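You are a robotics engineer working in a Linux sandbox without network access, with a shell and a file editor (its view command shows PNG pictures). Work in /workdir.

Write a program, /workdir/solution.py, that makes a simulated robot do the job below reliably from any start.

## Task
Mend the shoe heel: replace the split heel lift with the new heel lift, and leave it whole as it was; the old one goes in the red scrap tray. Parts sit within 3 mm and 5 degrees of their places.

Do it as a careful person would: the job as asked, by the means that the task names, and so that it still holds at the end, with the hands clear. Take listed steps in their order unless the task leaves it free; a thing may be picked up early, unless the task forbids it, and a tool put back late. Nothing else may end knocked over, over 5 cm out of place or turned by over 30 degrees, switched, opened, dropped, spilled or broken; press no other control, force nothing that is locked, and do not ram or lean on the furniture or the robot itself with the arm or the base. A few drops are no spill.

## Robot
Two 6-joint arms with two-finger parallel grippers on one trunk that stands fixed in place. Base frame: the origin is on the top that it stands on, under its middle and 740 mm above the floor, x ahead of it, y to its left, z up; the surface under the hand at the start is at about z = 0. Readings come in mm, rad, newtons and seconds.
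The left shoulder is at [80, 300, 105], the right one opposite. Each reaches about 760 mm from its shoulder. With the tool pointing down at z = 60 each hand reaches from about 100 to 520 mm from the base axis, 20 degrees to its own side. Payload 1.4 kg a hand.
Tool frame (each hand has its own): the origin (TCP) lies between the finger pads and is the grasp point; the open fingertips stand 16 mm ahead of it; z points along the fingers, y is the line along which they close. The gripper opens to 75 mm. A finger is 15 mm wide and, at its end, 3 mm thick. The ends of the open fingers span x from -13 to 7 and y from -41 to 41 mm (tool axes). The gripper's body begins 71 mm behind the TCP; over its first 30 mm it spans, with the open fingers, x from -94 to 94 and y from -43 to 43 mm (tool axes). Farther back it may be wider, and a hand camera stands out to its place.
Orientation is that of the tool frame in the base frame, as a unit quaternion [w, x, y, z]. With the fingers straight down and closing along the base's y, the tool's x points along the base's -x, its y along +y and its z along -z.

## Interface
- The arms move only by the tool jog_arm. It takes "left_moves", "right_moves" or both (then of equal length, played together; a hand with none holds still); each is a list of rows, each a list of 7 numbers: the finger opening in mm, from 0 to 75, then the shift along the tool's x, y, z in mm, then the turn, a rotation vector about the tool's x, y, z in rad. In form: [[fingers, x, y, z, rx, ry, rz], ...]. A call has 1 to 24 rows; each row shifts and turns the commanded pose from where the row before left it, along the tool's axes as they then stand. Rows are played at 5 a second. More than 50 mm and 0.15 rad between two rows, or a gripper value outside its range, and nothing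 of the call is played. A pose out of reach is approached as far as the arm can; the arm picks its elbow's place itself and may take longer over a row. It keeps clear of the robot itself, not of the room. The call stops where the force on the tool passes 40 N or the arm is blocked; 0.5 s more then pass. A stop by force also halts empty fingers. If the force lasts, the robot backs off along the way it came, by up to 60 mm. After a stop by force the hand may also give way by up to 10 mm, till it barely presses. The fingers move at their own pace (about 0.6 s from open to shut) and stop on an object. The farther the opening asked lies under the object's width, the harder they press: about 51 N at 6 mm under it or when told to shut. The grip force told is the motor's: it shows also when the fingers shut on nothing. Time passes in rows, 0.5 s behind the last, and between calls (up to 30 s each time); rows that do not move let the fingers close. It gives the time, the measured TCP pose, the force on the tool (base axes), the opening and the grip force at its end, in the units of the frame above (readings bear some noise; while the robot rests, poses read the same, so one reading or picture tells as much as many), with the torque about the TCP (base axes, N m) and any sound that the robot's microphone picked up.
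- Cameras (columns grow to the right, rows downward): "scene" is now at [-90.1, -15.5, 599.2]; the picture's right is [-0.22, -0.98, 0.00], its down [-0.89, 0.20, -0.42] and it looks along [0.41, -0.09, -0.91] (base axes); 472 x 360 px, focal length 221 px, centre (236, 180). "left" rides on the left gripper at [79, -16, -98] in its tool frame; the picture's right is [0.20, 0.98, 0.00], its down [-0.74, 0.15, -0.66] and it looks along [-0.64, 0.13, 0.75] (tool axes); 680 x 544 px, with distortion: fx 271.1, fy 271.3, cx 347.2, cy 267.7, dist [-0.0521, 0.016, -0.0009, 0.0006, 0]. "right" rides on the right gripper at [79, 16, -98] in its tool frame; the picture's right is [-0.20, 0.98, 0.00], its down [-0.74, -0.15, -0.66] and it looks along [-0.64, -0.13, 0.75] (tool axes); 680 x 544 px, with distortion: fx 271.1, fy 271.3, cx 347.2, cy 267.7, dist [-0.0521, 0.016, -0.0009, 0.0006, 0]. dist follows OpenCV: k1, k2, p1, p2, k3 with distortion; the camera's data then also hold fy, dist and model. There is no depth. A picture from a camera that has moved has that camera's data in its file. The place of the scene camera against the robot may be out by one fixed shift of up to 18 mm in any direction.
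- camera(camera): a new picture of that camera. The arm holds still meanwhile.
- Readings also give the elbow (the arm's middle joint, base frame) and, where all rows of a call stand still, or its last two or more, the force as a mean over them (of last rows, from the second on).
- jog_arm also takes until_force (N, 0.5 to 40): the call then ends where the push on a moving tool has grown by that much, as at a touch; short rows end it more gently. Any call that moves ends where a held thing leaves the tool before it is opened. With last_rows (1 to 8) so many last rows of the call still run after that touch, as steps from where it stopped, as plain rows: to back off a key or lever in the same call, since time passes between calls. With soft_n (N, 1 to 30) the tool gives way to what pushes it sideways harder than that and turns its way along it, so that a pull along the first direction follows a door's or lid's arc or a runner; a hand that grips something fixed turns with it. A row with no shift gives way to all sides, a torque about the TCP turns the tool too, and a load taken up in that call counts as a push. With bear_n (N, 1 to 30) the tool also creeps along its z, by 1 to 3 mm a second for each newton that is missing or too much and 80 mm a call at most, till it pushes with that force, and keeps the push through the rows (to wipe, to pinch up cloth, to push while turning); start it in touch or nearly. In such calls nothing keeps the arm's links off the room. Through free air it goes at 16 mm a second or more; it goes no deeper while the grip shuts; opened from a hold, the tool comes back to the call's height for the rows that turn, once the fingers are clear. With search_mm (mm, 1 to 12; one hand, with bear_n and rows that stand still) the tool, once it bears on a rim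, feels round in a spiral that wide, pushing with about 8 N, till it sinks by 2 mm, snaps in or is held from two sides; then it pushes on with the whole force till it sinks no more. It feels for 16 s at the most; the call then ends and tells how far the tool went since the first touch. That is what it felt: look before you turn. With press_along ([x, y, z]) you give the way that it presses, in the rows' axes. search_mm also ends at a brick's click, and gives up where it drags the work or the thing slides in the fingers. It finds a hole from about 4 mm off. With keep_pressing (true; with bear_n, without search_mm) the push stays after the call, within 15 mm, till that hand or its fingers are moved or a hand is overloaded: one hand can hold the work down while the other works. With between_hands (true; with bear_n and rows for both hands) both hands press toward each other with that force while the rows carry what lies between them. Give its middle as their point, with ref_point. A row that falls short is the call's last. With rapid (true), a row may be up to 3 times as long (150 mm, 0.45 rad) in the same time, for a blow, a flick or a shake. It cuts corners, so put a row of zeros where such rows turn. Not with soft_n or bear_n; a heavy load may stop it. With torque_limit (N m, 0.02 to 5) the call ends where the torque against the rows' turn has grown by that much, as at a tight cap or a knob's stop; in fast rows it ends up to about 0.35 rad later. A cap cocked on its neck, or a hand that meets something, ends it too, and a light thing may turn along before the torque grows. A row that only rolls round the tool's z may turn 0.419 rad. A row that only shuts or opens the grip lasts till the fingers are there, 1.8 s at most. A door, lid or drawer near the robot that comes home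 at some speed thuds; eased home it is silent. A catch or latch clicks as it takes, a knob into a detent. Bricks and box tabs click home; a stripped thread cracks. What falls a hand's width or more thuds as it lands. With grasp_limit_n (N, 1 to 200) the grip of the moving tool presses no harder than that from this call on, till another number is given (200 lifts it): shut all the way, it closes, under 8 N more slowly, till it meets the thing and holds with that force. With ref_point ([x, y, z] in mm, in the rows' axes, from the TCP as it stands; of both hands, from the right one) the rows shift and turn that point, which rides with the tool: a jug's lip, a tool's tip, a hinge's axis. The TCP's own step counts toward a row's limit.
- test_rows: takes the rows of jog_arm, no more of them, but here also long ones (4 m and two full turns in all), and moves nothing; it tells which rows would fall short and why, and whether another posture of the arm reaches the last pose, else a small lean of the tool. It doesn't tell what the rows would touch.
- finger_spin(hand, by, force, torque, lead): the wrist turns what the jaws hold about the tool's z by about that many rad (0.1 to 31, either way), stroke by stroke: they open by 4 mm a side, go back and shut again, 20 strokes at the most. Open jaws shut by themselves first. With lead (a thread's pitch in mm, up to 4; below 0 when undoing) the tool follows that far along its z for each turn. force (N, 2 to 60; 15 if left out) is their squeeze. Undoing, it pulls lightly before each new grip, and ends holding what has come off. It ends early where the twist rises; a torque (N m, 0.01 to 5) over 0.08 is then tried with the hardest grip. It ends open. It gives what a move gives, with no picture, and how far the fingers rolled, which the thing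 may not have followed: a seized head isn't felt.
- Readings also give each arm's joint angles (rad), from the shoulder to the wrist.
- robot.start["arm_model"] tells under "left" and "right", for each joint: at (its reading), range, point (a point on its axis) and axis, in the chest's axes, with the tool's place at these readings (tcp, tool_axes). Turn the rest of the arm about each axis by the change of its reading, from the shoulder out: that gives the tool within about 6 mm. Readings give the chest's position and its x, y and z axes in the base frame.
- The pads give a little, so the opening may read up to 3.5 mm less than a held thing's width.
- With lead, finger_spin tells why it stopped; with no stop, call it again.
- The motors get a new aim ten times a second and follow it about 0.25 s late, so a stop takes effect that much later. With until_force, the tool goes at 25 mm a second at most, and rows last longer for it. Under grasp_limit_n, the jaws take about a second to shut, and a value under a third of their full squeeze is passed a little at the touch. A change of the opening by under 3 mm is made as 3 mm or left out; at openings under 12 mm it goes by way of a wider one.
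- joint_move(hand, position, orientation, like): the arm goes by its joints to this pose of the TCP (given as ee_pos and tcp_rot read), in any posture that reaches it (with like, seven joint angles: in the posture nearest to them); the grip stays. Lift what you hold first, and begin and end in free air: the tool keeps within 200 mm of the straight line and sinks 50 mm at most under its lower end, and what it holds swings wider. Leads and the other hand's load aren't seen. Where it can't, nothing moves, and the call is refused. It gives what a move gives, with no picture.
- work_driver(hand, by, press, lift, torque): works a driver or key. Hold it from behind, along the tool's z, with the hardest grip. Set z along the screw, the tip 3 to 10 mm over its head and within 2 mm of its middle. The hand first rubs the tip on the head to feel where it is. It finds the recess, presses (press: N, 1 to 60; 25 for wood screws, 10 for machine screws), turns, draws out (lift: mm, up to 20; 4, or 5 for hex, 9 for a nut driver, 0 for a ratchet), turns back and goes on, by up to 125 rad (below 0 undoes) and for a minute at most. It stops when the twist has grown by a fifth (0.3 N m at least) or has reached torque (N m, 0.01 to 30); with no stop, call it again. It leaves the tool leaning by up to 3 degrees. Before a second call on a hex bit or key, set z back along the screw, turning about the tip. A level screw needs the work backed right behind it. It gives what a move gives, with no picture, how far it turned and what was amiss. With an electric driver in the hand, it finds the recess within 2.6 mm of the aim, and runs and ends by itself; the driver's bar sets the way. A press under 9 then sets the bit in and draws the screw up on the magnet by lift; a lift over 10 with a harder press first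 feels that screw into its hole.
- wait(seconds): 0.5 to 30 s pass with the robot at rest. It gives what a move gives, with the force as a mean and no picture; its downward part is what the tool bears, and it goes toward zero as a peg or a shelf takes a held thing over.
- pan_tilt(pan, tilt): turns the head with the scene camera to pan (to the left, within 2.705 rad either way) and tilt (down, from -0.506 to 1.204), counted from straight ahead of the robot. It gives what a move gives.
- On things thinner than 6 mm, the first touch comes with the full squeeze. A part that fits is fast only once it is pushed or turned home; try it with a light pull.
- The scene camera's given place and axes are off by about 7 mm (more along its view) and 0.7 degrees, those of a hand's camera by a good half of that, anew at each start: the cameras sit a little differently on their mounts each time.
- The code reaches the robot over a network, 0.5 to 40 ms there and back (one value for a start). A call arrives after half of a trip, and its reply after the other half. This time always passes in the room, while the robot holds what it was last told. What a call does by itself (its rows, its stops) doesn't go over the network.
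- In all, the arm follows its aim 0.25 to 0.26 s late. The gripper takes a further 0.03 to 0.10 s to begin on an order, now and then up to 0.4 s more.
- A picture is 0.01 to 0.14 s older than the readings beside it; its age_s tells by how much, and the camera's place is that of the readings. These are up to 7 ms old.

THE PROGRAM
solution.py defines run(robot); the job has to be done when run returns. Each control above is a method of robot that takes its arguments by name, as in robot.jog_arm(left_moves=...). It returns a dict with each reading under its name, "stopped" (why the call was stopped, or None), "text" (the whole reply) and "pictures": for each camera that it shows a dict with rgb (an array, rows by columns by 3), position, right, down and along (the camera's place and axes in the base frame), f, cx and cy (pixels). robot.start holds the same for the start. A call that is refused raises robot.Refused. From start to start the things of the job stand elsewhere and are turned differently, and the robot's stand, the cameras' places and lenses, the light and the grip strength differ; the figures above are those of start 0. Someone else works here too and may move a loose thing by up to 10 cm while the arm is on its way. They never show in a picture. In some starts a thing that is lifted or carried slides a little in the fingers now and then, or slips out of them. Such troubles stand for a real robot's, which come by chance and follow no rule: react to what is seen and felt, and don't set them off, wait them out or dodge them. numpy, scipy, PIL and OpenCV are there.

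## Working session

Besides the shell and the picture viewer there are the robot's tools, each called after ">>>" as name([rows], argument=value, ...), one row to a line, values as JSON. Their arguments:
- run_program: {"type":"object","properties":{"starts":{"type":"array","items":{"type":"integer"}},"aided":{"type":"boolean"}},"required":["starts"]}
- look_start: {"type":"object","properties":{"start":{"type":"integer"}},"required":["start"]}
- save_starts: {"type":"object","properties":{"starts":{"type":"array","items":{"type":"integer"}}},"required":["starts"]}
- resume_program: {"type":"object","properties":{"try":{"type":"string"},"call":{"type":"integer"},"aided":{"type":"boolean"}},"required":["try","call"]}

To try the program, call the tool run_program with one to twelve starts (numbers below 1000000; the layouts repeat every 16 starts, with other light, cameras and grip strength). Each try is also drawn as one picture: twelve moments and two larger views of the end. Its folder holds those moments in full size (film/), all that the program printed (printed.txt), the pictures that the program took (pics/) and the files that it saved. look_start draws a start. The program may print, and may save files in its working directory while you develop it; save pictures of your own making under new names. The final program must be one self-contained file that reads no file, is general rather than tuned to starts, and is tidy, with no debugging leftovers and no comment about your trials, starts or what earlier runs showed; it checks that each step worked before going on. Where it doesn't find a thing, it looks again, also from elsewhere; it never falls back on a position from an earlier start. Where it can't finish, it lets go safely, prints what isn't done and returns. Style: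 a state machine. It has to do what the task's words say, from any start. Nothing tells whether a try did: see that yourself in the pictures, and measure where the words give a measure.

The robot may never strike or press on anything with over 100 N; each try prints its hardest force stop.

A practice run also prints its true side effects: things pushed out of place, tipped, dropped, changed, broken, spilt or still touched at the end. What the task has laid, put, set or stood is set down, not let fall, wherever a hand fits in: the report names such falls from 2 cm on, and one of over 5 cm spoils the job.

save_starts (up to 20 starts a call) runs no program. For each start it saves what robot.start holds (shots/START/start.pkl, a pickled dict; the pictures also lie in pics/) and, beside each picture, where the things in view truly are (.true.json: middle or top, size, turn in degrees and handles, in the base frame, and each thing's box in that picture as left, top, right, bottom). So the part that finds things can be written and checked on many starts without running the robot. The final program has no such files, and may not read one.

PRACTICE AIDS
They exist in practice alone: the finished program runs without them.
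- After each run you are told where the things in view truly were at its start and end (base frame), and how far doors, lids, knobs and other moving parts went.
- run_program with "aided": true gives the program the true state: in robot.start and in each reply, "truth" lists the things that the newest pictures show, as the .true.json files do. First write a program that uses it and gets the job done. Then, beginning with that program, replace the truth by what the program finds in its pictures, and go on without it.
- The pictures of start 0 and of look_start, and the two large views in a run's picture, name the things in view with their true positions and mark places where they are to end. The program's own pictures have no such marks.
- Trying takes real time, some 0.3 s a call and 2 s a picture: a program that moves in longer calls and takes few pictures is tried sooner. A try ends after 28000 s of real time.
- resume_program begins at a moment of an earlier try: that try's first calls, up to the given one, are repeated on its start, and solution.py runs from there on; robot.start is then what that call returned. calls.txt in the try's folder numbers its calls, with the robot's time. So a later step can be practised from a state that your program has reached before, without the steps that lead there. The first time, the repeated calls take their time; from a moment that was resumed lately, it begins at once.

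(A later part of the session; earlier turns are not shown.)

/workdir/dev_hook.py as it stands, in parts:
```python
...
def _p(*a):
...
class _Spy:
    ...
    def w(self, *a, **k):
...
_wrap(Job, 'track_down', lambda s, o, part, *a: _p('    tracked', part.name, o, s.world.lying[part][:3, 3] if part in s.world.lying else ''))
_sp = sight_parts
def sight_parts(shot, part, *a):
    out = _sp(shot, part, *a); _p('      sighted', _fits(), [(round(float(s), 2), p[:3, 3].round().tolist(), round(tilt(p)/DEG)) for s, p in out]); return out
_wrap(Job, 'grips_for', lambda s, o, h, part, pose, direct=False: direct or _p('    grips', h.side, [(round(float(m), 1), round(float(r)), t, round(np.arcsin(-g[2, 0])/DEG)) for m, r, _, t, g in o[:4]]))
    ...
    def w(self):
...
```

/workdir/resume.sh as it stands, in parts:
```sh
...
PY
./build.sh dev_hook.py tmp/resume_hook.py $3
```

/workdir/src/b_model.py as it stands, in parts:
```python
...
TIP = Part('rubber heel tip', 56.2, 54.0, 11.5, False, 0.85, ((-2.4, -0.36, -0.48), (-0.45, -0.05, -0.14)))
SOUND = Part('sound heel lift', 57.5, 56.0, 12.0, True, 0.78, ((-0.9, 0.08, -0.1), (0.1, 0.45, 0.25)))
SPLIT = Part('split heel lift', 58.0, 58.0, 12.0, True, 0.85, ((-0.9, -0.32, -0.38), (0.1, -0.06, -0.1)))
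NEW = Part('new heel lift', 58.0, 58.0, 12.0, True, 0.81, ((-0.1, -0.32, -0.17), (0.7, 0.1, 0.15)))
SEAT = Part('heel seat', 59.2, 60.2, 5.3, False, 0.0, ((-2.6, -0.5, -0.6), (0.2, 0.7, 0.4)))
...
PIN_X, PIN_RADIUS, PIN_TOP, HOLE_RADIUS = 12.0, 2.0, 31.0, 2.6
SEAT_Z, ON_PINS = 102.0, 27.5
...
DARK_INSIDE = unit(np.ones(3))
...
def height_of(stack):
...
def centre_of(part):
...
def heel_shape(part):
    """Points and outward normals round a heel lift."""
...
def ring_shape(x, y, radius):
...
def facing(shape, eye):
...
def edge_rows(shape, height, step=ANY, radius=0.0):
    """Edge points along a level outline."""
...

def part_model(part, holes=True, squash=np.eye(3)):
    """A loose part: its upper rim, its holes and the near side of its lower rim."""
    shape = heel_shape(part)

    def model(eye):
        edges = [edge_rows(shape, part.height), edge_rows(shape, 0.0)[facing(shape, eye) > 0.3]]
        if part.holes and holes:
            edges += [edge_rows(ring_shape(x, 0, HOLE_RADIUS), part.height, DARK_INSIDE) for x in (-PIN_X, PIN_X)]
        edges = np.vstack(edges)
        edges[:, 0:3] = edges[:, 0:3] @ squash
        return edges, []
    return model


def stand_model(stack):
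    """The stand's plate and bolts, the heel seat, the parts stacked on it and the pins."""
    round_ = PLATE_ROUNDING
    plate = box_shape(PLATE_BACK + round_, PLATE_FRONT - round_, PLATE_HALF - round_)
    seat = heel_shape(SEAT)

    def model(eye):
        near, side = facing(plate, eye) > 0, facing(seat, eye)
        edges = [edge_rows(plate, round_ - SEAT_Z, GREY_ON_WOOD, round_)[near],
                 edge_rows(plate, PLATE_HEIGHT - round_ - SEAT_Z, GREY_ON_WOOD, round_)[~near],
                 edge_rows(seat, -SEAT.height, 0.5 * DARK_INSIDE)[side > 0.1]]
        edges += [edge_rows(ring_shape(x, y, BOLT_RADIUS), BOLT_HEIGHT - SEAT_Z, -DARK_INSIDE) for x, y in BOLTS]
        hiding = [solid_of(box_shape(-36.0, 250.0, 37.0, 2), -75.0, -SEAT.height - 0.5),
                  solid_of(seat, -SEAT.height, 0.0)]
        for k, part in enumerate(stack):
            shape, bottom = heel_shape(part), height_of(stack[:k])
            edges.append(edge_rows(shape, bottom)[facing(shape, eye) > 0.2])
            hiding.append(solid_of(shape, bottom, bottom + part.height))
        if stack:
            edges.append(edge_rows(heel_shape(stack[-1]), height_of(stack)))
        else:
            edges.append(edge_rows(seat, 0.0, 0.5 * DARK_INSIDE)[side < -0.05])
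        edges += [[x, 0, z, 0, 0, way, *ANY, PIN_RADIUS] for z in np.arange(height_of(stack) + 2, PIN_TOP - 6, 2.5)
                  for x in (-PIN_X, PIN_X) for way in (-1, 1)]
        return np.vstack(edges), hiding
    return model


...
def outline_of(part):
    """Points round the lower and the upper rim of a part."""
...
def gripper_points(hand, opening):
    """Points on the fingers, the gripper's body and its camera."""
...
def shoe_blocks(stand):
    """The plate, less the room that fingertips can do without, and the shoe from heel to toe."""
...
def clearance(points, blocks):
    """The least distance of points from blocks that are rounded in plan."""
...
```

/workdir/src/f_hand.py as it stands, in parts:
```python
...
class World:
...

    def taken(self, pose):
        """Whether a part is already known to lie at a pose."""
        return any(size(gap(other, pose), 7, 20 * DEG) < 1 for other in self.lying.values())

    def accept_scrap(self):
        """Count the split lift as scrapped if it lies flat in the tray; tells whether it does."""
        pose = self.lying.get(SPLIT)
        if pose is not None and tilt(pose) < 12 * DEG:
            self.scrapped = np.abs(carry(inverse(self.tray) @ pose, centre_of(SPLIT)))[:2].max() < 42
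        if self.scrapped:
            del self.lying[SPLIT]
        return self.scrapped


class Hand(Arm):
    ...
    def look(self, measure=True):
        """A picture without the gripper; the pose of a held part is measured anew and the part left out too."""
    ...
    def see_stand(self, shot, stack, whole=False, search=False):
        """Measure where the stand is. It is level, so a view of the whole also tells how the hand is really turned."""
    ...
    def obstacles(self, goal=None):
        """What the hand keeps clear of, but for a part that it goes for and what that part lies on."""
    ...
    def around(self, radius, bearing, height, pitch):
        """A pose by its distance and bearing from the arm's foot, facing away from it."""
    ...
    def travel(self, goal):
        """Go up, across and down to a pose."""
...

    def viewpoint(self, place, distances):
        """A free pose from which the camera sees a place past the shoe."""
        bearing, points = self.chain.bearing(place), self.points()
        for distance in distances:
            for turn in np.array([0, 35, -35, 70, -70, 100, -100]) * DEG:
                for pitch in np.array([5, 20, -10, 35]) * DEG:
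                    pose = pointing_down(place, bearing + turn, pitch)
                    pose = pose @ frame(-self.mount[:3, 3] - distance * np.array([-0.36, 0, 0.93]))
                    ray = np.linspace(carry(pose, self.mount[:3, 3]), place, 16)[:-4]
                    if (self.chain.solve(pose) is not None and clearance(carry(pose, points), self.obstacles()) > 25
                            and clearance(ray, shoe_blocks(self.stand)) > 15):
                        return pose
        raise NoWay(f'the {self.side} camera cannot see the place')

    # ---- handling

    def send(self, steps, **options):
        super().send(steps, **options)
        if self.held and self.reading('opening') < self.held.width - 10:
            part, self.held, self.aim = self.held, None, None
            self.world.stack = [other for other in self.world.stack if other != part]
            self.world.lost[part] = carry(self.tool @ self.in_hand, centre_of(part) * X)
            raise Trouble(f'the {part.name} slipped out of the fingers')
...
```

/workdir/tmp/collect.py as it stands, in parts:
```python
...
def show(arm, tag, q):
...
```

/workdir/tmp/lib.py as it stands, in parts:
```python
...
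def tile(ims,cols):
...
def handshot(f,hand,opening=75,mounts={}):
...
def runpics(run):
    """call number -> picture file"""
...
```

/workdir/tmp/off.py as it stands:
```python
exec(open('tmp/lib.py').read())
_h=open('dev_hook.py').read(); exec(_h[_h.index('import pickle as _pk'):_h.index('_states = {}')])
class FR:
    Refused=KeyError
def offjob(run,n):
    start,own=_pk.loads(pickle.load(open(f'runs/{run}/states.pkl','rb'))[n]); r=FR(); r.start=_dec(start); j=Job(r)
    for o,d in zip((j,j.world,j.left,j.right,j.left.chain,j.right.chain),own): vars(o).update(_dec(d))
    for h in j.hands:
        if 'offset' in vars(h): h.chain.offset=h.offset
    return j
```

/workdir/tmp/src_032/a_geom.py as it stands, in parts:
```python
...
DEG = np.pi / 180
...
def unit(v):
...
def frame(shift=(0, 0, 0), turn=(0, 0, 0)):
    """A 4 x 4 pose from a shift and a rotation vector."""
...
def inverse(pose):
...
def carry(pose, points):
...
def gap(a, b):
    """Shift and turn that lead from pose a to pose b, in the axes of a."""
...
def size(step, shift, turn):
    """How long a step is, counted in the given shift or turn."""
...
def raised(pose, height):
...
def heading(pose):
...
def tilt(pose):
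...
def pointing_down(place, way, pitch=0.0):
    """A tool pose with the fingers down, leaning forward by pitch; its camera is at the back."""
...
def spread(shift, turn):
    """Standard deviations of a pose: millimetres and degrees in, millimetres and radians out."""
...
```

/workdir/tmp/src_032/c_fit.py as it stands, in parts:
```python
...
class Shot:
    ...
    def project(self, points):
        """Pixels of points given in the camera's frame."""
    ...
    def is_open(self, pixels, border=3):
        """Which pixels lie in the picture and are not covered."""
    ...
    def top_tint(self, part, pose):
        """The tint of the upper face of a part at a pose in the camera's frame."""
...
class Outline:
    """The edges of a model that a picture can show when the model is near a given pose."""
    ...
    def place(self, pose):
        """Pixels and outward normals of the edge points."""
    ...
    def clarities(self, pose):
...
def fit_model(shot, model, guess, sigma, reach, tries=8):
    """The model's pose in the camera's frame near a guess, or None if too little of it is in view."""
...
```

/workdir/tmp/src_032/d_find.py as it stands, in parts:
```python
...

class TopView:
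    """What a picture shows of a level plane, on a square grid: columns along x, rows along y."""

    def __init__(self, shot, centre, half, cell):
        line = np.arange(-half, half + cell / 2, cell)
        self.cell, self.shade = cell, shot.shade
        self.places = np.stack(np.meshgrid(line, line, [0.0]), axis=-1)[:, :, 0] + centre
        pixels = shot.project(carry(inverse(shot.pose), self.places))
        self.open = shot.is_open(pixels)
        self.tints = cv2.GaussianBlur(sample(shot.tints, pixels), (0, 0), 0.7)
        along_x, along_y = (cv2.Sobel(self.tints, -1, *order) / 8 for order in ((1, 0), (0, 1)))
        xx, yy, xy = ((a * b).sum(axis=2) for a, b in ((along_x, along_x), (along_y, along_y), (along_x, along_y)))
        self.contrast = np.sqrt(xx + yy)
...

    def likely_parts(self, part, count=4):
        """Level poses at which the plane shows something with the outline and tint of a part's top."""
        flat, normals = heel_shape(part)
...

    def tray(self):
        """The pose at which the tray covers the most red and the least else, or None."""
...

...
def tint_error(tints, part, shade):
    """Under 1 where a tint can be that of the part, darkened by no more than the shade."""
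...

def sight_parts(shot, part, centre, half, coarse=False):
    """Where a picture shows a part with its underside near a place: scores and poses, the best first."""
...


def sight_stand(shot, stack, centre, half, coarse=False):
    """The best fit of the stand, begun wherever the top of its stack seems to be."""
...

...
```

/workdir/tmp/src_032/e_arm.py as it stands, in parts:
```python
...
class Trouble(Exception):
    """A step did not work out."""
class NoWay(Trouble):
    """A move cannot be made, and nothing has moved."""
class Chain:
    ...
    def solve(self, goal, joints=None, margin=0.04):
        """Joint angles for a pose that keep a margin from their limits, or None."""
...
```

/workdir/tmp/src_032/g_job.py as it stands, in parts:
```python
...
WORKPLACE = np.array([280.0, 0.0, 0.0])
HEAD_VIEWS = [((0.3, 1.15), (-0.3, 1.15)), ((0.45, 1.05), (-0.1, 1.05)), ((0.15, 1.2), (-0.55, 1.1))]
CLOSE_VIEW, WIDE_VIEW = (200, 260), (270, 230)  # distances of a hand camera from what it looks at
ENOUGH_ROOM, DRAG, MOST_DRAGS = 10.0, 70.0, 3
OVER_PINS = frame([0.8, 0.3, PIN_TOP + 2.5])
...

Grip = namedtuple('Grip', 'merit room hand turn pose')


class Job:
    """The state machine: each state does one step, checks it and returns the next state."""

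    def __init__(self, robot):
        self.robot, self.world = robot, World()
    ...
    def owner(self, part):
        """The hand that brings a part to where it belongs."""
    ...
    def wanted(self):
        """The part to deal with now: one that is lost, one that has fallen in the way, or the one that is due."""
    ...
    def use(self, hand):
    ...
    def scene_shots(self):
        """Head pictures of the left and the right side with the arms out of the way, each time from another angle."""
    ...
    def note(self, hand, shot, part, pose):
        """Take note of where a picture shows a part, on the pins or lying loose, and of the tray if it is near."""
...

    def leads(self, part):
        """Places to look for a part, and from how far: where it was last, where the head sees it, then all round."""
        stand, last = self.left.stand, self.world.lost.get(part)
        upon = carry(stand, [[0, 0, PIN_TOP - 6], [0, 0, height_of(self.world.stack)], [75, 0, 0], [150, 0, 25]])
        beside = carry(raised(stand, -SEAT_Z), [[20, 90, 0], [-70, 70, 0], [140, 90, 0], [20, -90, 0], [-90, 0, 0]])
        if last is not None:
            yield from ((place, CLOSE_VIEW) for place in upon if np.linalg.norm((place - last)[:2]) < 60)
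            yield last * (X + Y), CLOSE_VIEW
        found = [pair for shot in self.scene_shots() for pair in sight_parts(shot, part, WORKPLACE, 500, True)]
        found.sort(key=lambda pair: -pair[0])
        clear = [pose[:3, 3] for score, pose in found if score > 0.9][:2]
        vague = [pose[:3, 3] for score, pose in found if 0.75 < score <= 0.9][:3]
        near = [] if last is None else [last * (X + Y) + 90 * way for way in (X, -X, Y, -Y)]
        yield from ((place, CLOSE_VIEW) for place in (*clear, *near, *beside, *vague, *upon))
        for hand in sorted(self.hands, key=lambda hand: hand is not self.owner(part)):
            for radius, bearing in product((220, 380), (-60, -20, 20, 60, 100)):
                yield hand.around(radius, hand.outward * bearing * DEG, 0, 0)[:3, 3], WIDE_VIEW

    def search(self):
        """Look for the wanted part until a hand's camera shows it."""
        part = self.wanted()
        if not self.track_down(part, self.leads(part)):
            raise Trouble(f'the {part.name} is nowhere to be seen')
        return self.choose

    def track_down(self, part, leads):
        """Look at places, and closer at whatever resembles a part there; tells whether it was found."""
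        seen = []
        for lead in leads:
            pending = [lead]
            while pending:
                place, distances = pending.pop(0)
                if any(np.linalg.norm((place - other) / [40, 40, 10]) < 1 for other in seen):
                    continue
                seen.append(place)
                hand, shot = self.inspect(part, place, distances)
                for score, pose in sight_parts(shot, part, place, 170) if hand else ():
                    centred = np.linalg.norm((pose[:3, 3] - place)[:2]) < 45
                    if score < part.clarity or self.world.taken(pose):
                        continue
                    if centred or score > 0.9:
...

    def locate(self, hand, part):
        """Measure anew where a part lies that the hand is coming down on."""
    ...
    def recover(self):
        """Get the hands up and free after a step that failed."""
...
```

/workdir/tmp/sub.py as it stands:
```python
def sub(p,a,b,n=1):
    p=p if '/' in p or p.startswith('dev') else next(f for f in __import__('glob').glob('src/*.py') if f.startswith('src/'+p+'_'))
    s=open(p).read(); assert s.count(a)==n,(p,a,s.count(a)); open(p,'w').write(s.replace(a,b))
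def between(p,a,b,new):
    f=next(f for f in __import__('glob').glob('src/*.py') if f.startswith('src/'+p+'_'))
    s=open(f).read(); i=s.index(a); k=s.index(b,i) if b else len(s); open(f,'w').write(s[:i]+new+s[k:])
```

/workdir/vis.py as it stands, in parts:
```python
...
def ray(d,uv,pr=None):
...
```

```bash
cd /workdir && cat > tmp/t.py <<'EOF'
exec(open('tmp/lib.py').read())
exec(open('tmp/sub.py').read())
sub('b',"((-0.9, 0.08, -0.1), (0.1, 0.45, 0.25))","((-1.0, 0.08, -0.12), (0.15, 0.45, 0.36))")
sub('b',"((-0.9, -0.32, -0.38), (0.1, -0.06, -0.1))","((-0.9, -0.34, -0.42), (0.35, -0.08, -0.14))")
sub('b',"((-0.1, -0.32, -0.17), (0.7, 0.1, 0.15))","((-0.1, -0.3, -0.17), (0.75, 0.1, 0.2))")
ims=[]
for run,n in (('033_start99',80),('033_start106',74),('033_start104',322),('033_start104',336)):
    P=runpics(run); n=min(k for k in P if k>=n); print(run,n,P[n]); ims.append(cv2.imread(P[n]))
cv2.imwrite('tmp/v.png',tile(ims,2))
EOF
python3 - < tmp/t.py
```

```text
033_start99 81 runs/033_start99/pics/098_right.png
033_start106 75 runs/033_start106/pics/091_left.png
033_start104 325 runs/033_start104/pics/365_left.png
033_start104 338 runs/033_start104/pics/378_left.png
```

View /workdir/tmp/v.png

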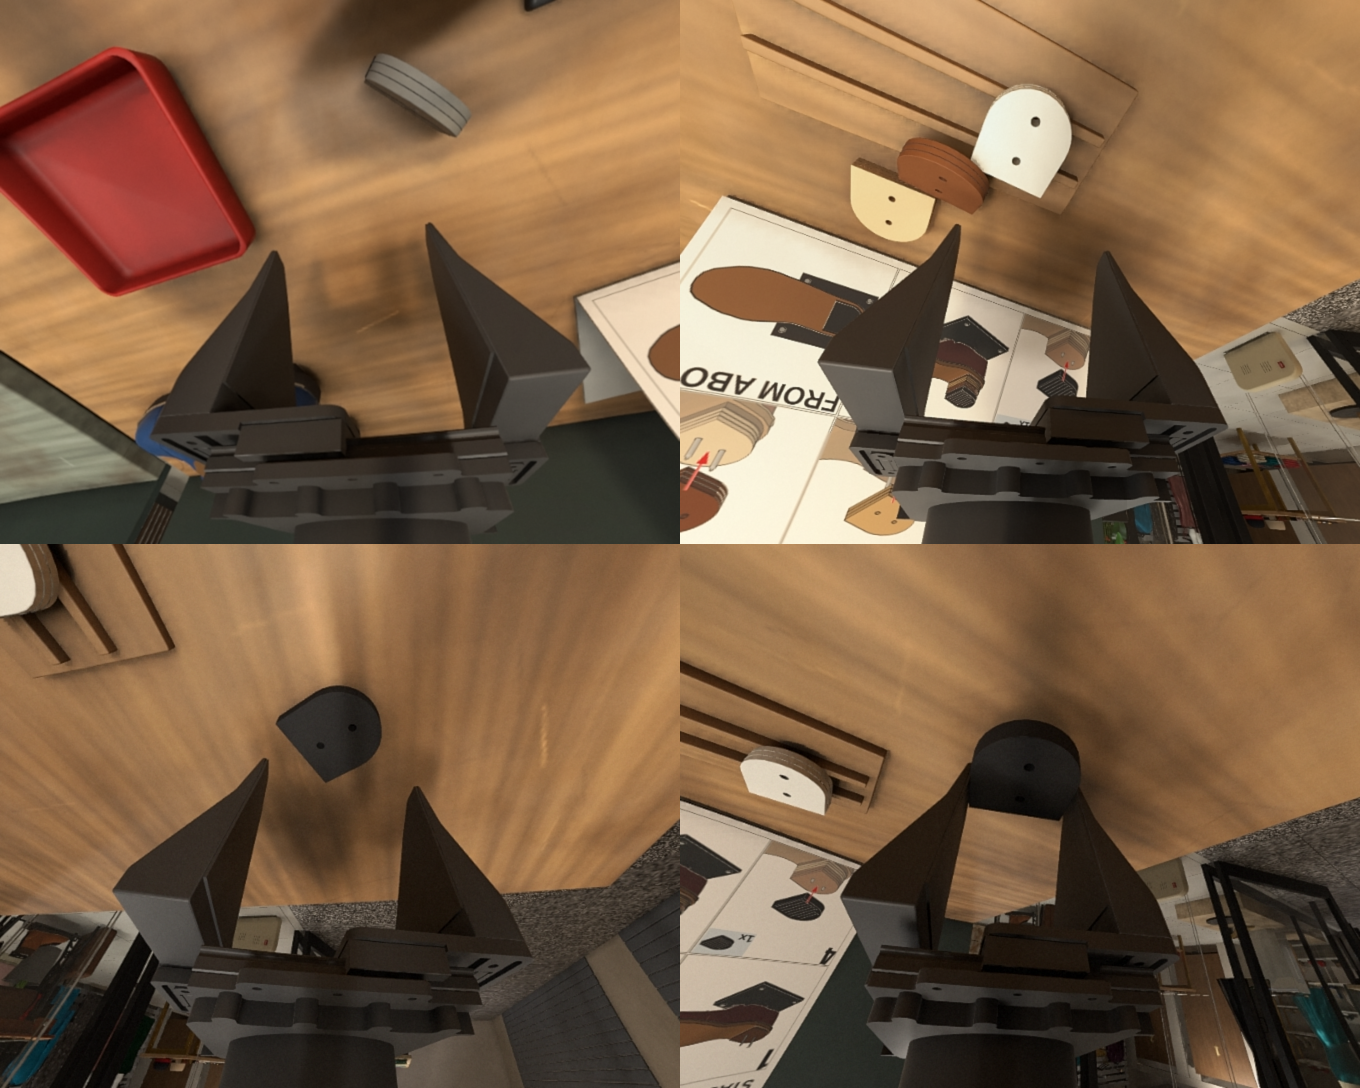

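```bash
cd /workdir && cat > tmp/t.py <<'EOF'
exec(open('tmp/off.py').read())
j=offjob('033_start104',325); h=j.left; print(j.world.lying[TIP][:3,3],heading(j.world.lying[TIP])/DEG,h.chain.offset/DEG)
pts=gripper_points('left',54)
for r in (200,240,280,320,360,400,440,480):
    print(r,[ (z,[p for p in range(-70,100,5) if h.chain.solve(h.around(r,70*DEG,z,p*DEG)) is not None]) for z in (20,60)][0][1][::len([0])][0], [(z,(lambda v:(v[0],v[-1]) if v else None)([p for p in range(-70,100,5) if h.chain.solve(h.around(r,70*DEG,z,p*DEG)) is not None])) for z in (20,60,100)])
for p in (-35,-30,-25,-20,50,55,60,65,70,75):
    t=pointing_down((0,0,0),0,p*DEG)@frame(-Z*16); w=carry(t,pts); print(p,'lowest far point',w[pts[:,2]<-20][:,2].min().round(1))
# marks of the tip with holes
holed=TIP._replace(holes=True)
import re
for run in ['033_start104','032_start112','032_start117','030_start53','028_start37','027_start21']:
    P=runpics(run); n=0; out=[]
    for l in open(f'runs/{run}/log.txt'):
        m=re.search(r'#(\d+) camera left',l)
        if m: n=int(m[1])
        m=re.search(r'(inspect|part) rubber.*?\[ *([-\d.]+),? +([-\d.]+),? +([-\d.]+)',l)
        if m and (m[1]=='inspect' or len(out)<9):
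            s=handshot(P[n],'left'); s.shade=1; f=sight_parts(s,TIP,np.array([float(x) for x in m.groups()[1:]]),100)
            if f:
                pose=inverse(s.pose)@f[0][1]; o=Outline(s,part_model(holed),pose); c=o.clarities(pose)[o.steps.any(axis=1)]
                g=fit_model(s,part_model(holed),pose,spread(2,2),3)
                out.append((n,m[1][0],round(float(c.mean()),2),round(float(g.marks),2)))
    print(run,out)
EOF
python3 - < tmp/t.py
```

```text
[174.82 566.83  14.39] 18.48665969641086 [ 0.   -1.47 -2.25  3.69  0.8   0.43]
200 -45 [(20, (-45, 50)), (60, (-35, 60)), (100, (-25, 70))]
240 -40 [(20, (-40, 50)), (60, (-30, 60)), (100, (-20, 70))]
280 -30 [(20, (-30, 55)), (60, (-25, 65)), (100, (-15, 75))]
320 -25 [(20, (-25, 65)), (60, (-20, 70)), (100, (-10, 80))]
360 -15 [(20, (-15, 75)), (60, (-10, 80)), (100, (-5, 85))]
400 -10 [(20, (-10, 80)), (60, (-5, 85)), (100, (0, 85))]
440 -5 [(20, (-5, 80)), (60, (0, 85)), (100, (5, 85))]
480 5 [(20, (5, 85)), (60, (10, 85)), (100, (15, 85))]
-35 lowest far point 6.9
-30 lowest far point 15.5
-25 lowest far point 19.6
-20 lowest far point 23.6
50 lowest far point -3.0
55 lowest far point -15.5
60 lowest far point -27.9
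65 lowest far point -40.1
70 lowest far point -51.9
75 lowest far point -63.4
033_start104 [(34, 'i', 0.99, 0.99), (36, 'i', 0.09, 0.09), (44, 'i', 0.83, 0.87), (289, 'i', 0.84, 0.87), (291, 'p', 0.98, 0.98), (295, 'p', 0.07, 0.13), (299, 'p', 0.13, 0.12), (301, 'p', 0.14, 0.14), (303, 'p', 0.13, 0.13), (325, 'i', 0.99, 0.99), (327, 'i', 0.63, 0.98)]
032_start112 [(148, 'i', 0.1, 0.1), (150, 'p', 0.12, 0.12), (152, 'p', 0.08, 0.08), (154, 'p', 0.2, 0.2), (175, 'p', 0.09, 0.09)]
032_start117 [(154, 'i', 0.11, 0.11), (156, 'p', 0.06, 0.06), (158, 'p', 0.07, 0.21), (182, 'p', 0.14, 0.21)]
030_start53 [(149, 'i', 0.03, 0.03), (151, 'p', 0.07, 0.07), (153, 'p', 0.07, 0.22), (175, 'p', 0.11, 0.11)]
028_start37 [(154, 'i', 0.06, 0.06), (156, 'i', 0.14, 0.14), (158, 'p', 0.36, 0.35), (160, 'p', 0.2, 0.21), (164, 'p', 0.05, 0.06), (182, 'p', 0.3, 0.3)]
027_start21 [(150, 'i', 0.07, 0.07), (152, 'p', 0.05, 0.17), (154, 'p', 0.05, 0.05), (156, 'p', 0.17, 0.17), (173, 'p', 0.27, 0.27)]
```

```bash
cd /workdir && cat > tmp/t.py <<'EOF'
exec(open('tmp/sub.py').read())
# ---- finding
sub('d','''        self.cell, self.shade = cell, shot.shade
''','''        self.cell, self.shade, self.ray = cell, shot.shade, unit(centre - shot.pose[:3, 3])
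''')
between('d','    def likely_parts','    def tray(self)','''    def votes(self, part, turn):
        """How well the edges round each place match the outline of a part's top that is turned so."""
        rim, reach, total = edge_rows(heel_shape(part), 0.0), int(50 / self.cell), 0
        points, tangents = (carry(turn, rows) for rows in (rim[:, 0:3], rim[:, 3:6]))
        points, tangents = (rows - np.outer(rows[:, 2], self.ray / self.ray[2]) for rows in (points, tangents))
        cells = np.clip(np.round(points / self.cell).astype(int) + reach, 0, 2 * reach)
        doubled = 2 * np.arctan2(-tangents[:, 0], tangents[:, 1])
        for grain, weights in zip(self.grain, (np.cos(doubled), np.sin(doubled))):
            stencil = np.zeros((2 * reach + 1, 2 * reach + 1), np.float32)
            np.add.at(stencil, (cells[:, 1], cells[:, 0]), weights / len(rim))
            total = total + cv2.filter2D(grain, -1, stencil, borderType=cv2.BORDER_CONSTANT)
        return total

    def likely_parts(self, part, count=4, turns=LEVEL_TURNS, patch=30):
        """Poses at which the plane shows something with the outline of a part's top and a patch of its tint."""
        votes = np.array([self.votes(part, turn) for turn in turns])
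        inner = cv2.blur(self.tints, (int(patch / self.cell),) * 2)
        merit = votes.max(axis=0) * self.open / (1 + tint_error(inner, part, self.shade) ** 6)
        window = np.ones((int(30 / self.cell),) * 2)
        rows, columns = np.nonzero((merit == cv2.dilate(merit, window)) & (merit > 0.15))
        order, best = np.argsort(-merit[rows, columns])[:count], votes.argmax(axis=0)
        return [frame(self.places[at]) @ turns[best[at]] @ frame(-Z * part.height)
                for at in zip(rows[order], columns[order])]

''')
sub('d','''class TopView:''','''LEVEL_TURNS = [frame(turn=Z * angle * DEG) for angle in range(0, 360, 15)]
TUMBLED_TURNS = [frame(turn=Z * way * DEG) @ frame(turn=Y * lean * DEG) @ frame(turn=Z * spin * DEG)
                 for way, lean, spin in product(range(0, 360, 20), (30, 45, 60, 75, 90), range(0, 360, 22))]


class TopView:''')
between('d','def sight_parts','def sight_stand','''def sightings(shot, part, fits):
    """Scores and poses of the fits that show a part's holes and tint, the best first."""
    found = [(fit.score, shot.pose @ fit.pose) for fit in fits
             if fit and fit.marks > 0.68 and tint_error(shot.top_tint(part, fit.pose), part, shot.shade) < 1]
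    return sorted(found, key=lambda pair: -pair[0])


def sight_parts(shot, part, centre, half, coarse=False):
    """Where a picture shows a part lying with its underside near a place."""
    view, model = TopView(shot, centre + Z * part.height, half, 3.0 if coarse else 2.0), part_model(part, not coarse)
    sigma, reach = (spread([6, 6, 4], [3, 3, 10]), 4) if coarse else (spread(8, 10), 8)
    return sightings(shot, part, (fit_model(shot, model, inverse(shot.pose) @ guess, sigma, reach)
                                  for guess in view.likely_parts(part)))


def sight_tumbled(shot, part, centre, half):
    """Where a picture clearly shows a part that leans or stands on its edge near a place."""
    guesses = []
    for x, y in product(np.linspace(-0.6, 0.6, 3) * half, repeat=2):
        view = TopView(shot, centre + [x, y, 26], 0.6 * half, 3.0)
        guesses += view.likely_parts(part, 2, [turn for turn in TUMBLED_TURNS if turn[:3, 2] @ view.ray < -0.3], 15)
    fits = (fit_model(shot, part_model(part), inverse(shot.pose) @ guess, spread(10, 20), 8) for guess in guesses)
    return [(score, pose) for score, pose in sightings(shot, part, (fit for fit in fits if fit and fit.count > 60))
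            if score > 0.86 and -10 < carry(pose, outline_of(part))[:, 2].min() - centre[2] < 25]


def shows_holes(shot, part, pose):
    fit = fit_model(shot, part_model(part._replace(holes=True)), inverse(shot.pose) @ pose, spread(2, 2), 3)
    return fit is not None and fit.marks > 0.6


''')
EOF
python3 - < tmp/t.py
cat > tmp/t.py <<'EOF'
exec(open('tmp/lib.py').read())
import re
for run,part,a,b in (('033_start99',SPLIT,79,125),('033_start106',SOUND,73,120)):
    P=runpics(run); n=0
    for l in open(f'runs/{run}/log.txt'):
        m=re.search(r'#(\d+) camera (left|right)',l)
        if m: n=int(m[1]); hand=m[2]
        m=re.search(r'inspect .*?\[ *([-\d.]+),? +([-\d.]+),? +([-\d.]+) *\] (left|right)',l)
        if m and a<=n<=b:
            s=handshot(P[n],hand); s.shade=1; t=time.time(); place=np.array([float(x) for x in m.groups()[:3]])
            f=sight_tumbled(s,part,place,170)
            print(run,n,place.round(),round(time.time()-t,1),[(round(float(sc),2),carry(p,centre_of(part)).round().tolist(),round(tilt(p)/DEG)) for sc,p in f],flush=True)
EOF
timeout 570 python3 - < tmp/t.py
```

```text
033_start99 81 [ 358. -140.    0.] 10.9 []
033_start99 89 [ 448. -140.    0.] 10.5 []
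033_start99 91 [ 268. -140.    0.] 9.0 []
033_start99 93 [358. -50.   0.] 11.3 []
033_start99 95 [ 358. -230.    0.] 10.2 [(0.94, [524.0, -433.0, 23.0], 35)]
033_start99 97 [340.  54.  -0.] 8.9 []
033_start99 102 [320. 143.  -0.] 10.2 []
033_start99 106 [160.  52.  -0.] 11.3 []
033_start99 111 [250. 163.  -0.] 9.5 []
033_start99 116 [212. -10.   1.] 8.7 []
033_start99 118 [250.  73. 126.] 9.8 []
033_start99 120 [250.  73. 102.] 9.7 []
033_start99 122 [250.  -2. 102.] 9.8 []
033_start99 124 [251. -77. 126.] 9.7 []
033_start106 75 [331. 353.   0.] 9.8 []
033_start106 83 [382. 316.  -0.] 10.1 [(0.91, [358.0, 322.0, 18.0], 35)]
033_start106 85 [421. 353.   0.] 10.2 []
033_start106 87 [241. 353.   0.] 10.6 []
033_start106 89 [331. 443.   0.] 10.2 []
033_start106 91 [331. 263.   0.] 10.2 []
033_start106 93 [338.  47.   0.] 11.0 []
033_start106 95 [320. 137.   0.] 10.4 []
033_start106 97 [336. -73.   0.] 9.1 []
033_start106 100 [158.  50.   0.] 8.8 []
033_start106 102 [250. 158.   0.] 9.8 []
033_start106 104 [567. 196.   0.] 9.8 []
033_start106 106 [249.  68. 127.] 10.3 []
033_start106 108 [249.  68. 114.] 10.7 []
033_start106 110 [248.  -7. 102.] 10.8 []
033_start106 112 [246. -82. 127.] 10.8 []
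033_start106 114 [170. 109.   0.] 11.0 []
033_start106 116 [267. 225.   0.] 11.1 []
033_start106 118 [170. 490.   0.] 10.6 []
033_start106 120 [ 22. 516.   0.] 10.2 []
```

```bash
cd /workdir && cat > tmp/t.py <<'EOF'
exec(open('tmp/lib.py').read())
P=runpics('033_start99'); ims=[]
for n in (89,91,93,95,97,116):
    s=handshot(P[n],'right'); s.shade=1; c=np.array([329,-98,26.])
    view=TopView(s,c,100,3.0); T=[t for t in TUMBLED_TURNS if t[:3,2]@view.ray<-0.3]
    G=view.likely_parts(SPLIT,3,T,15); out=[]
    for g in G:
        f=fit_model(s,part_model(SPLIT),inverse(s.pose)@g,spread(10,20),8)
        if f: p=s.pose@f.pose; out.append((round(float(f.score),2),round(float(f.marks),2),f.count,carry(p,centre_of(SPLIT)).round().tolist(),round(tilt(p)/DEG),s.top_tint(SPLIT,f.pose).round(2).tolist()))
    print(n,len(T),[(g[:3,3].round().tolist(),round(tilt(g)/DEG)) for g in G],out)
    ims.append(cv2.resize(cv2.imread(P[n]),None,fx=.66,fy=.66))
cv2.imwrite('tmp/v.png',tile(ims,3))
EOF
python3 - < tmp/t.py | sed 's/0000[0-9]*//g; s/9999[0-9]*//g'
```

```text
89 1020 [] []
91 697 [([349.0, -69.0, 26.0], 90), ([320.0, -77.0, 20.0], 60), ([276.0, -40.0, 18.0], 45)] [(0.67, 0.54, 90, [337.0, -74.0, 14.0], 86, [-0.76, -0.11, -0.2]), (0.56, 0.34, 85, [319.0, -88.0, 23.0], 80, [-0.76, -0.10, -0.18]), (0.61, 0.31, 83, [261.0, -51.0, 38.0], 27, [-1.62, -0.17, -0.23])]
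93 1003 [([337.0, -106.0, 26.0], 90), ([315.0, -22.0, 23.0], 75), ([332.0, -55.0, 20.0], 60)] [(0.78, 0.28, 84, [330.0, -96.0, 31.0], 89, [-0.81, -0.09, -0.17]), (0.47, 0.18, 86, [310.0, -24.0, 18.0], 73, [-0.34, -0.2, -0.28]), (0.31, 0.08, 91, [321.0, -52.0, 19.0], 53, [0.01, -0.05, -0.11])]
95 884 [([313.0, -89.0, 23.0], 75), ([341.0, -76.0, 20.0], 60)] [(0.41, 0.17, 92, [316.0, -96.0, 21.0], 79, [-0.68, -0.12, -0.23]), (0.65, 0.48, 82, [334.0, -69.0, 14.0], 63, [0.03, -0.23, -0.31])]
97 816 [([315.0, -34.0, 16.0], 30), ([324.0, -10.0, 16.0], 30), ([236.0, -12.0, 16.0], 30)] [(0.56, 0.22, 81, [312.0, -34.0, 23.0], 32, [-1.40, -0.17, -0.23]), (0.5, 0.23, 91, [319.0, -5.0, 21.0], 32, [-0.77, -0.23, -0.33]), (0.53, 0.53, 85, [229.0, -12.0, 21.0], 28, [-0.73, -0.2, -0.25])]
116 697 [([319.0, -115.0, 23.0], 75), ([361.0, -115.0, 26.0], 90), ([236.0, -14.0, 18.0], 45)] [(0.51, 0.12, 69, [313.0, -103.0, 30.0], 97, [-0.8, -0.09, -0.15]), (0.96, 0.93, 62, [340.0, -92.0, 25.0], 88, [-0.87, -0.09, -0.15]), (0.47, 0.12, 84, [229.0, -9.0, 17.0], 62, [-1.52, -0.15, -0.18])]
```

View /workdir/tmp/v.png

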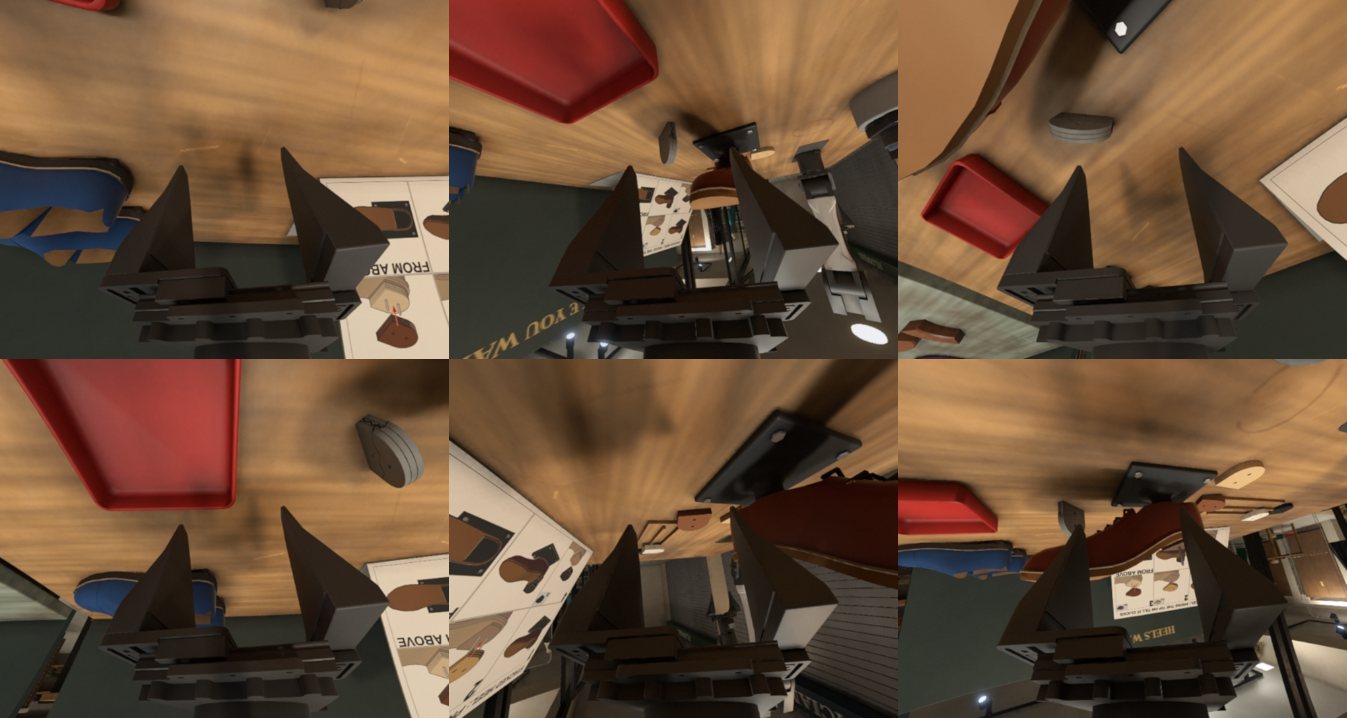

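```bash
cd /workdir && cat > tmp/t.py <<'EOF'
exec(open('tmp/sub.py').read())
between('b','def part_model','def stand_model','''def part_model(part, holes=True, squash=np.eye(3)):
    """A loose part: the near side of its rims, the rest of its upper rim and its holes, as far as they show."""
    shape = heel_shape(part)

    def model(eye):
        near, steepness = facing(shape, eye) > 0.3, unit(eye - Z * part.height)[2]
        edges = [edge_rows(shape, part.height)[near | (steepness > 0)], edge_rows(shape, 0.0)[near]]
        if part.holes and holes and steepness > 0.35:
            edges += [edge_rows(ring_shape(x, 0, HOLE_RADIUS), part.height, DARK_INSIDE) for x in (-PIN_X, PIN_X)]
        edges = np.vstack(edges)
        edges[:, 0:3] = edges[:, 0:3] @ squash
        return edges, []
    return model


''')
sub('d','''        """How well the edges round each place match the outline of a part's top that is turned so."""
        rim, reach, total = edge_rows(heel_shape(part), 0.0), int(50 / self.cell), 0
        points, tangents = (carry(turn, rows) for rows in (rim[:, 0:3], rim[:, 3:6]))
''','''        """How well the edges round each place match the rims of a part that is turned so about its top."""
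        rim, reach, total = part_model(part, False)(-250 * self.ray @ turn[:3, :3])[0], int(50 / self.cell), 0
        points, tangents = (carry(turn, rows) for rows in (rim[:, 0:3] - Z * part.height, rim[:, 3:6]))
''')
sub('d','''                 for way, lean, spin in product(range(0, 360, 20), (30, 45, 60, 75, 90), range(0, 360, 22))]''',
'''                 for way, lean, spin in [*product(range(0, 360, 30), (35, 60), range(0, 360, 24)),
                                         *product(range(0, 360, 12), (75, 90), (0, 90, 270))]]''')
sub('d',"turn[:3, 2] @ view.ray < -0.3], 15)","turn[:3, 2] @ view.ray < 0.05], 15)")
sub('d',"fit.count > 60","fit.count > 40")
EOF
python3 - < tmp/t.py
cat > tmp/t2.py <<'EOF'
exec(open('tmp/lib.py').read())
import re
for run,part,c,a,b in (('033_start99',SPLIT,(331,-96,29),79,117),('033_start106',SOUND,(355,318,22),73,92),('031_start97',TIP,None,0,0)):
    if c is None: continue
    P=runpics(run); n=0; c=np.array(c,float)
    for l in open(f'runs/{run}/log.txt'):
        m=re.search(r'#(\d+) camera (left|right)',l)
        if m: n=int(m[1]); hand=m[2]
        m=re.search(r'inspect .*?\[ *([-\d.]+),? +([-\d.]+),? +([-\d.]+) *\] (left|right)',l)
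        if m and a<=n<=b:
            s=handshot(P[n],hand); s.shade=1; t=time.time()
            if not s.is_open(s.project(carry(inverse(s.pose),c))): continue
            view=TopView(s,np.r_[c[:2]+[25,-20],26],100,3.0); T=[t for t in TUMBLED_TURNS if t[:3,2]@view.ray<0.05]
            G=view.likely_parts(part,2,T,15); out=[]; t1=time.time()-t
            for g in G:
                f=fit_model(s,part_model(part),inverse(s.pose)@g,spread(10,20),8)
                if f: p=s.pose@f.pose; out.append(f'{f.score:.2f} m{f.marks:.2f} n{f.count} {carry(p,centre_of(part)).round()} t{tilt(g)/DEG:.0f}>{tilt(p)/DEG:.0f} h{np.arctan2(p[1,2],p[0,2])/DEG:.0f} {s.top_tint(part,f.pose)}')
            print(n,len(T),round(t1,1),round(time.time()-t,1),' | '.join(out))
EOF
python3 - < tmp/t2.py; grep -E "^==|inspect" runs/031_start97/log.txt | head -24 | cut -c1-120
```

```text
81 501 0.6 0.6 0.78 m1.00 n32 [ 326. -105.   22.] t90>92 h132 [-0.02 -0.22 -0.3 ] | 0.62 m1.00 n25 [298. -32.  19.] t75>86 h-8 [-0.32 -0.02 -0.07]
91 336 0.4 0.5 0.82 m1.00 n77 [341. -77.  23.] t90>78 h149 [-0.52 -0.13 -0.2 ] | 0.70 m1.00 n38 [299. -42.  23.] t35>46 h-4 [-0.12 -0.02 -0.05]
93 474 0.5 0.6 0.65 m1.00 n68 [328. -95.  29.] t60>59 h-55 [-0.23 -0.2  -0.26] | 0.66 m1.00 n28 [304. -19.  21.] t90>87 h-178 [-0.44 -0.25 -0.34]
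95 417 0.5 0.5 0.46 m1.00 n75 [331. -74.  20.] t90>89 h-36 [-0.69 -0.09 -0.17]
102 351 0.4 0.5 0.85 m1.00 n52 [ 360. -166.   10.] t60>73 h-39 [-0.66 -0.09 -0.17] | 0.58 m0.07 n92 [ 350. -126.   17.] t90>86 h157 [-0.78 -0.08 -0.17]
111 318 0.4 0.4 
116 336 0.4 0.5 0.74 m1.00 n29 [ 379. -101.   24.] t75>83 h-69 [-0.01 -0.17 -0.24] | 0.67 m1.00 n45 [ 341. -101.   28.] t90>87 h-89 [-0.36 -0.16 -0.22]
75 417 0.5 0.5 0.68 m0.59 n82 [355. 324.  19.] t35>35 h-7 [-0.21  0.21  0.09]
83 471 0.5 0.6 0.72 m1.00 n60 [325. 309.  11.] t60>74 h-2 [ 0.18 -0.05 -0.1 ] | 0.36 m1.00 n44 [401. 386.  29.] t60>58 h-3 [-0.68  0.06  0.06]
87 396 0.5 0.5 0.97 m1.00 n55 [315. 301.  33.] t35>41 h-2 [-0.03  0.02  0.01] | 0.90 m1.00 n50 [346. 302.  27.] t35>38 h-7 [ 0.14 -0.09 -0.04]
89 402 0.5 0.5 0.71 m1.00 n43 [348. 333.  18.] t35>39 h-28 [-0.27  0.21  0.11]
91 435 0.5 0.6 0.84 m1.00 n69 [359. 317.  25.] t35>35 h-7 [-0.91  0.22  0.1 ] | 0.67 m1.00 n69 [353. 310.  17.] t35>42 h49 [-0.74  0.22  0.09]
== survey rubber heel tip t=0 #0
== take_off rubber heel tip t=16.1 #10
== park rubber heel tip t=34.1 #22
== recover rubber heel tip t=36.2 #23
== search rubber heel tip t=39.8 #26
    inspect rubber heel tip [303.9 284.3   0. ] False 0.64/71 
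    inspect rubber heel tip [393.9 284.3   0. ] False 0.58/74 
    inspect rubber heel tip [213.9 284.3   0. ] False 0.62/73 0.38/68 0.56/76 
    inspect rubber heel tip [303.9 374.3   0. ] False 0.68/69 0.52/63 0.98/60 0.54/61 
    inspect rubber heel tip [303.9 194.3   0. ] False 0.78/65 0.60/69 0.73/75 
    inspect rubber heel tip [347.2 151.9   0.5] False 0.58/66 0.61/40 
    inspect rubber heel tip [325.8 241.6   0.5] False  
    inspect rubber heel tip [349.   31.9   0.5] False 0.72/68 0.55/66 0.49/64 
    inspect rubber heel tip [167.2 149.2   0.5] False 0.63/69 0.69/67 0.72/59 0.69/66 
    inspect rubber heel tip [255.5 260.5   0.5] False 0.68/64 0.59/52 0.38/36 
    inspect rubber heel tip [ 71.2 302.    1.4] False 0.77/61 0.56/66 0.58/61 0.58/75 
    inspect rubber heel tip [221.8  93.3  -1.1] False 0.68/69 0.70/70 0.69/70 0.50/74 
    inspect rubber heel tip [256.9 170.5 127.5] False 0.69/51 
    inspect rubber heel tip [258.   95.6 102.5] False 0.78/70 0.69/26 
    inspect rubber heel tip [259.2  20.6 127.5] False 0.72/76 0.71/56 0.65/48 0.44/69 
    inspect rubber heel tip [170.2 490.7   0. ] False  
    inspect rubber heel tip [ 22.  516.9   0. ] False  
    inspect rubber heel tip [250.2 -28.9   0. ] True 0.73/66 0.77/70 0.67/67 0.79/69 [249.7  78.8  -5.2]
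== take_off sound heel lift t=149.9 #81
```

```bash
cd /workdir && cat > tmp/t.py <<'EOF'
exec(open('tmp/sub.py').read())
old=open('tmp/src_032/b_model.py').read()
between('b','def part_model','def stand_model',old[old.index('def part_model'):old.index('def stand_model')])
sub('d','''        """How well the edges round each place match the rims of a part that is turned so about its top."""
        rim, reach, total = part_model(part, False)(-250 * self.ray @ turn[:3, :3])[0], int(50 / self.cell), 0
        points, tangents = (carry(turn, rows) for rows in (rim[:, 0:3] - Z * part.height, rim[:, 3:6]))
''','''        """How well the edges round each place match the outline of a part's top that is turned so."""
        rim, reach, total = edge_rows(heel_shape(part), 0.0), int(60 / self.cell), 0
        points, tangents = (carry(turn, rows) for rows in (rim[:, 0:3], rim[:, 3:6]))
''')
sub('d',"part, 2, [turn for turn in TUMBLED_TURNS if turn[:3, 2] @ view.ray < 0.05], 15)","part, 3, [turn for turn in TUMBLED_TURNS if turn[:3, 2] @ view.ray < -0.4], 15)")
sub('d',"fit.count > 40","fit.count > 50")
# ---- viewpoints
between('f','    def viewpoint','    # ---- handling','''    def viewpoint(self, place, view):
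        """A free pose from which the camera sees a place past the shoe."""
        bearing, points = self.chain.bearing(place), self.points()
        for distance, turn, pitch in product(view.distances, view.turns, view.pitches):
            pose = pointing_down(place, bearing + turn * DEG, pitch * DEG)
            pose = pose @ frame(-self.mount[:3, 3] - distance * np.array([-0.36, 0, 0.93]))
            ray = np.linspace(carry(pose, self.mount[:3, 3]), place, 16)[:-4]
            if (self.chain.solve(pose) is not None and clearance(carry(pose, points), self.obstacles()) > 25
                    and clearance(ray, shoe_blocks(self.stand)) > 15):
                return pose
        raise NoWay(f'the {self.side} camera cannot see the place')

''')
sub('g','''CLOSE_VIEW, WIDE_VIEW = (200, 260), (270, 230)  # distances of a hand camera from what it looks at
''','')
sub('g','''Grip = namedtuple('Grip', 'merit room hand turn pose')
''','''Grip = namedtuple('Grip', 'merit room hand turn pose')
# How a hand camera looks at a place: distances, turns and pitches (degrees) to try, and what it looks for.
View = namedtuple('View', 'distances turns pitches sight')
CLOSE_VIEW = View((200, 260), (0, 35, -35, 70, -70, 100, -100), (5, 20, -10, 35), sight_parts)
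WIDE_VIEW = CLOSE_VIEW._replace(distances=(270, 230))
SLANT_VIEWS = [View((220, 260), side * np.array([45, 30, 60, 75, 15]), (28, 20, 12), sight_tumbled) for side in (1, -1)]
''')
between('g','    def leads(','    def locate','''    def leads(self, part):
        """Places and ways to look for a part: where it was last, where the head sees it, all round, and on edge."""
        stand, last = self.left.stand, self.world.lost.get(part)
        upon = carry(stand, [[0, 0, PIN_TOP - 6], [0, 0, height_of(self.world.stack)], [75, 0, 0], [150, 0, 25]])
        beside = carry(raised(stand, -SEAT_Z), [[20, 90, 0], [-70, 70, 0], [140, 90, 0], [20, -90, 0], [-90, 0, 0]])
        near = [] if last is None else [last * (X + Y) + 90 * way for way in (0 * X, X, -X, Y, -Y)]
        if last is not None:
            yield from ((place, CLOSE_VIEW) for place in upon if np.linalg.norm((place - last)[:2]) < 60)
            yield near[0], CLOSE_VIEW
        found = [(score, pose[:3, 3]) for shot in self.scene_shots()
                 for score, pose in sight_parts(shot, part, WORKPLACE, 500, True)
                 if clearance(pose[:3, 3], self.world.fixed) > 35]
        found.sort(key=lambda pair: -pair[0])
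        clear = [place for score, place in found if score > 0.9][:2]
        vague = [place for score, place in found if 0.75 < score <= 0.9][:3]
        yield from ((place, CLOSE_VIEW) for place in (*clear, *near, *beside, *vague, *upon))
        hands = sorted(self.hands, key=lambda hand: hand is not self.owner(part))
        all_round = [hand.around(radius, hand.outward * bearing * DEG, 0, 0)[:3, 3]
                     for hand, radius, bearing in product(hands, (220, 380), (-60, -20, 20, 60, 100))]
        yield from ((place, WIDE_VIEW) for place in all_round)
        yield from product((*near, *beside, *all_round), SLANT_VIEWS)

    def search(self):
        """Look for the wanted part until a hand's camera shows it."""
        part = self.wanted()
        if not self.track_down(part, self.leads(part)):
            raise Trouble(f'the {part.name} is nowhere to be seen')
        return self.choose

    def track_down(self, part, leads):
        """Look at places, and closer at whatever resembles a part there; tells whether it was found."""
        seen = []
        for lead in leads:
            pending = [lead]
            while pending:
                place, view = pending.pop(0)
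                if any(way is view and np.linalg.norm((place - other) / [40, 40, 10]) < 1 for other, way in seen):
                    continue
                seen.append((place, view))
                hand, shot = self.inspect(part, place, view)
                for score, pose in view.sight(shot, part, place, 170) if hand else ():
                    centred = np.linalg.norm((pose[:3, 3] - place)[:2]) < 45
                    if score < part.clarity or not self.world.is_vacant(pose):
                        continue
                    if centred or score > 0.9:
                        self.note(hand, shot, part, pose)
                        return True
                    pending.append((pose[:3, 3] * (X + Y) if view in SLANT_VIEWS else pose[:3, 3], view if view in SLANT_VIEWS else CLOSE_VIEW))
        return False

    def inspect(self, part, place, view):
        """The handier hand that can see a place, and its picture."""
        def detour(hand):
            return np.linalg.norm(place - hand.chain.foot) - 150 * (hand is self.owner(part))

        for hand in sorted(self.hands, key=detour):
            try:
                viewpoint = hand.viewpoint(place, view)
                self.use(hand).travel(viewpoint)
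            except NoWay:
                continue
            except Trouble as trouble:
                print(f'inspect: {trouble}')
                self.recover()
                continue
            shot = hand.look()
            hand.see_stand(shot, self.world.stack, whole=True)
            return hand, shot
        return None, None

''')
sub('g',"side * np.array([45, 30, 60, 75, 15])","tuple(side * turn for turn in (45, 30, 60, 75, 15))")
between('f','    def taken','    def accept_scrap','''    def is_vacant(self, pose):
        """Whether a part could lie at a pose: nothing else is known to be there."""
        return (clearance(pose[:3, 3], self.fixed) > 0
                and all(size(gap(other, pose), 7, 20 * DEG) > 1 for other in self.lying.values()))

''')
sub('dev_hook.py',"""_sp = sight_parts
def sight_parts(shot, part, *a):
    out = _sp(shot, part, *a); _p(""","""_sp = sightings
def sightings(shot, part, *a):
    out = _sp(shot, part, *a); _p(""")
EOF
python3 - < tmp/t.py
cat > tmp/exp.py <<'EOF'

def FIRST(job):
    part=job.wanted(); last=job.world.lost[part]
    for place,view in product([last*(X+Y)+90*w for w in (0*X,X,-X,Y,-Y)],SLANT_VIEWS):
        hand,shot=job.inspect(part,place,view)
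        if hand:
            t=_time.time(); f=sight_tumbled(shot,part,place,170)
            print(job.robot.n,hand.side,place.round(),round(_time.time()-t,1),[(round(float(sc),2),carry(p,centre_of(part)).round().tolist(),round(tilt(p)/DEG)) for sc,p in f])
EOF
./resume.sh 033_start99 79 tmp/exp.py
```

```text
1775 lines
```

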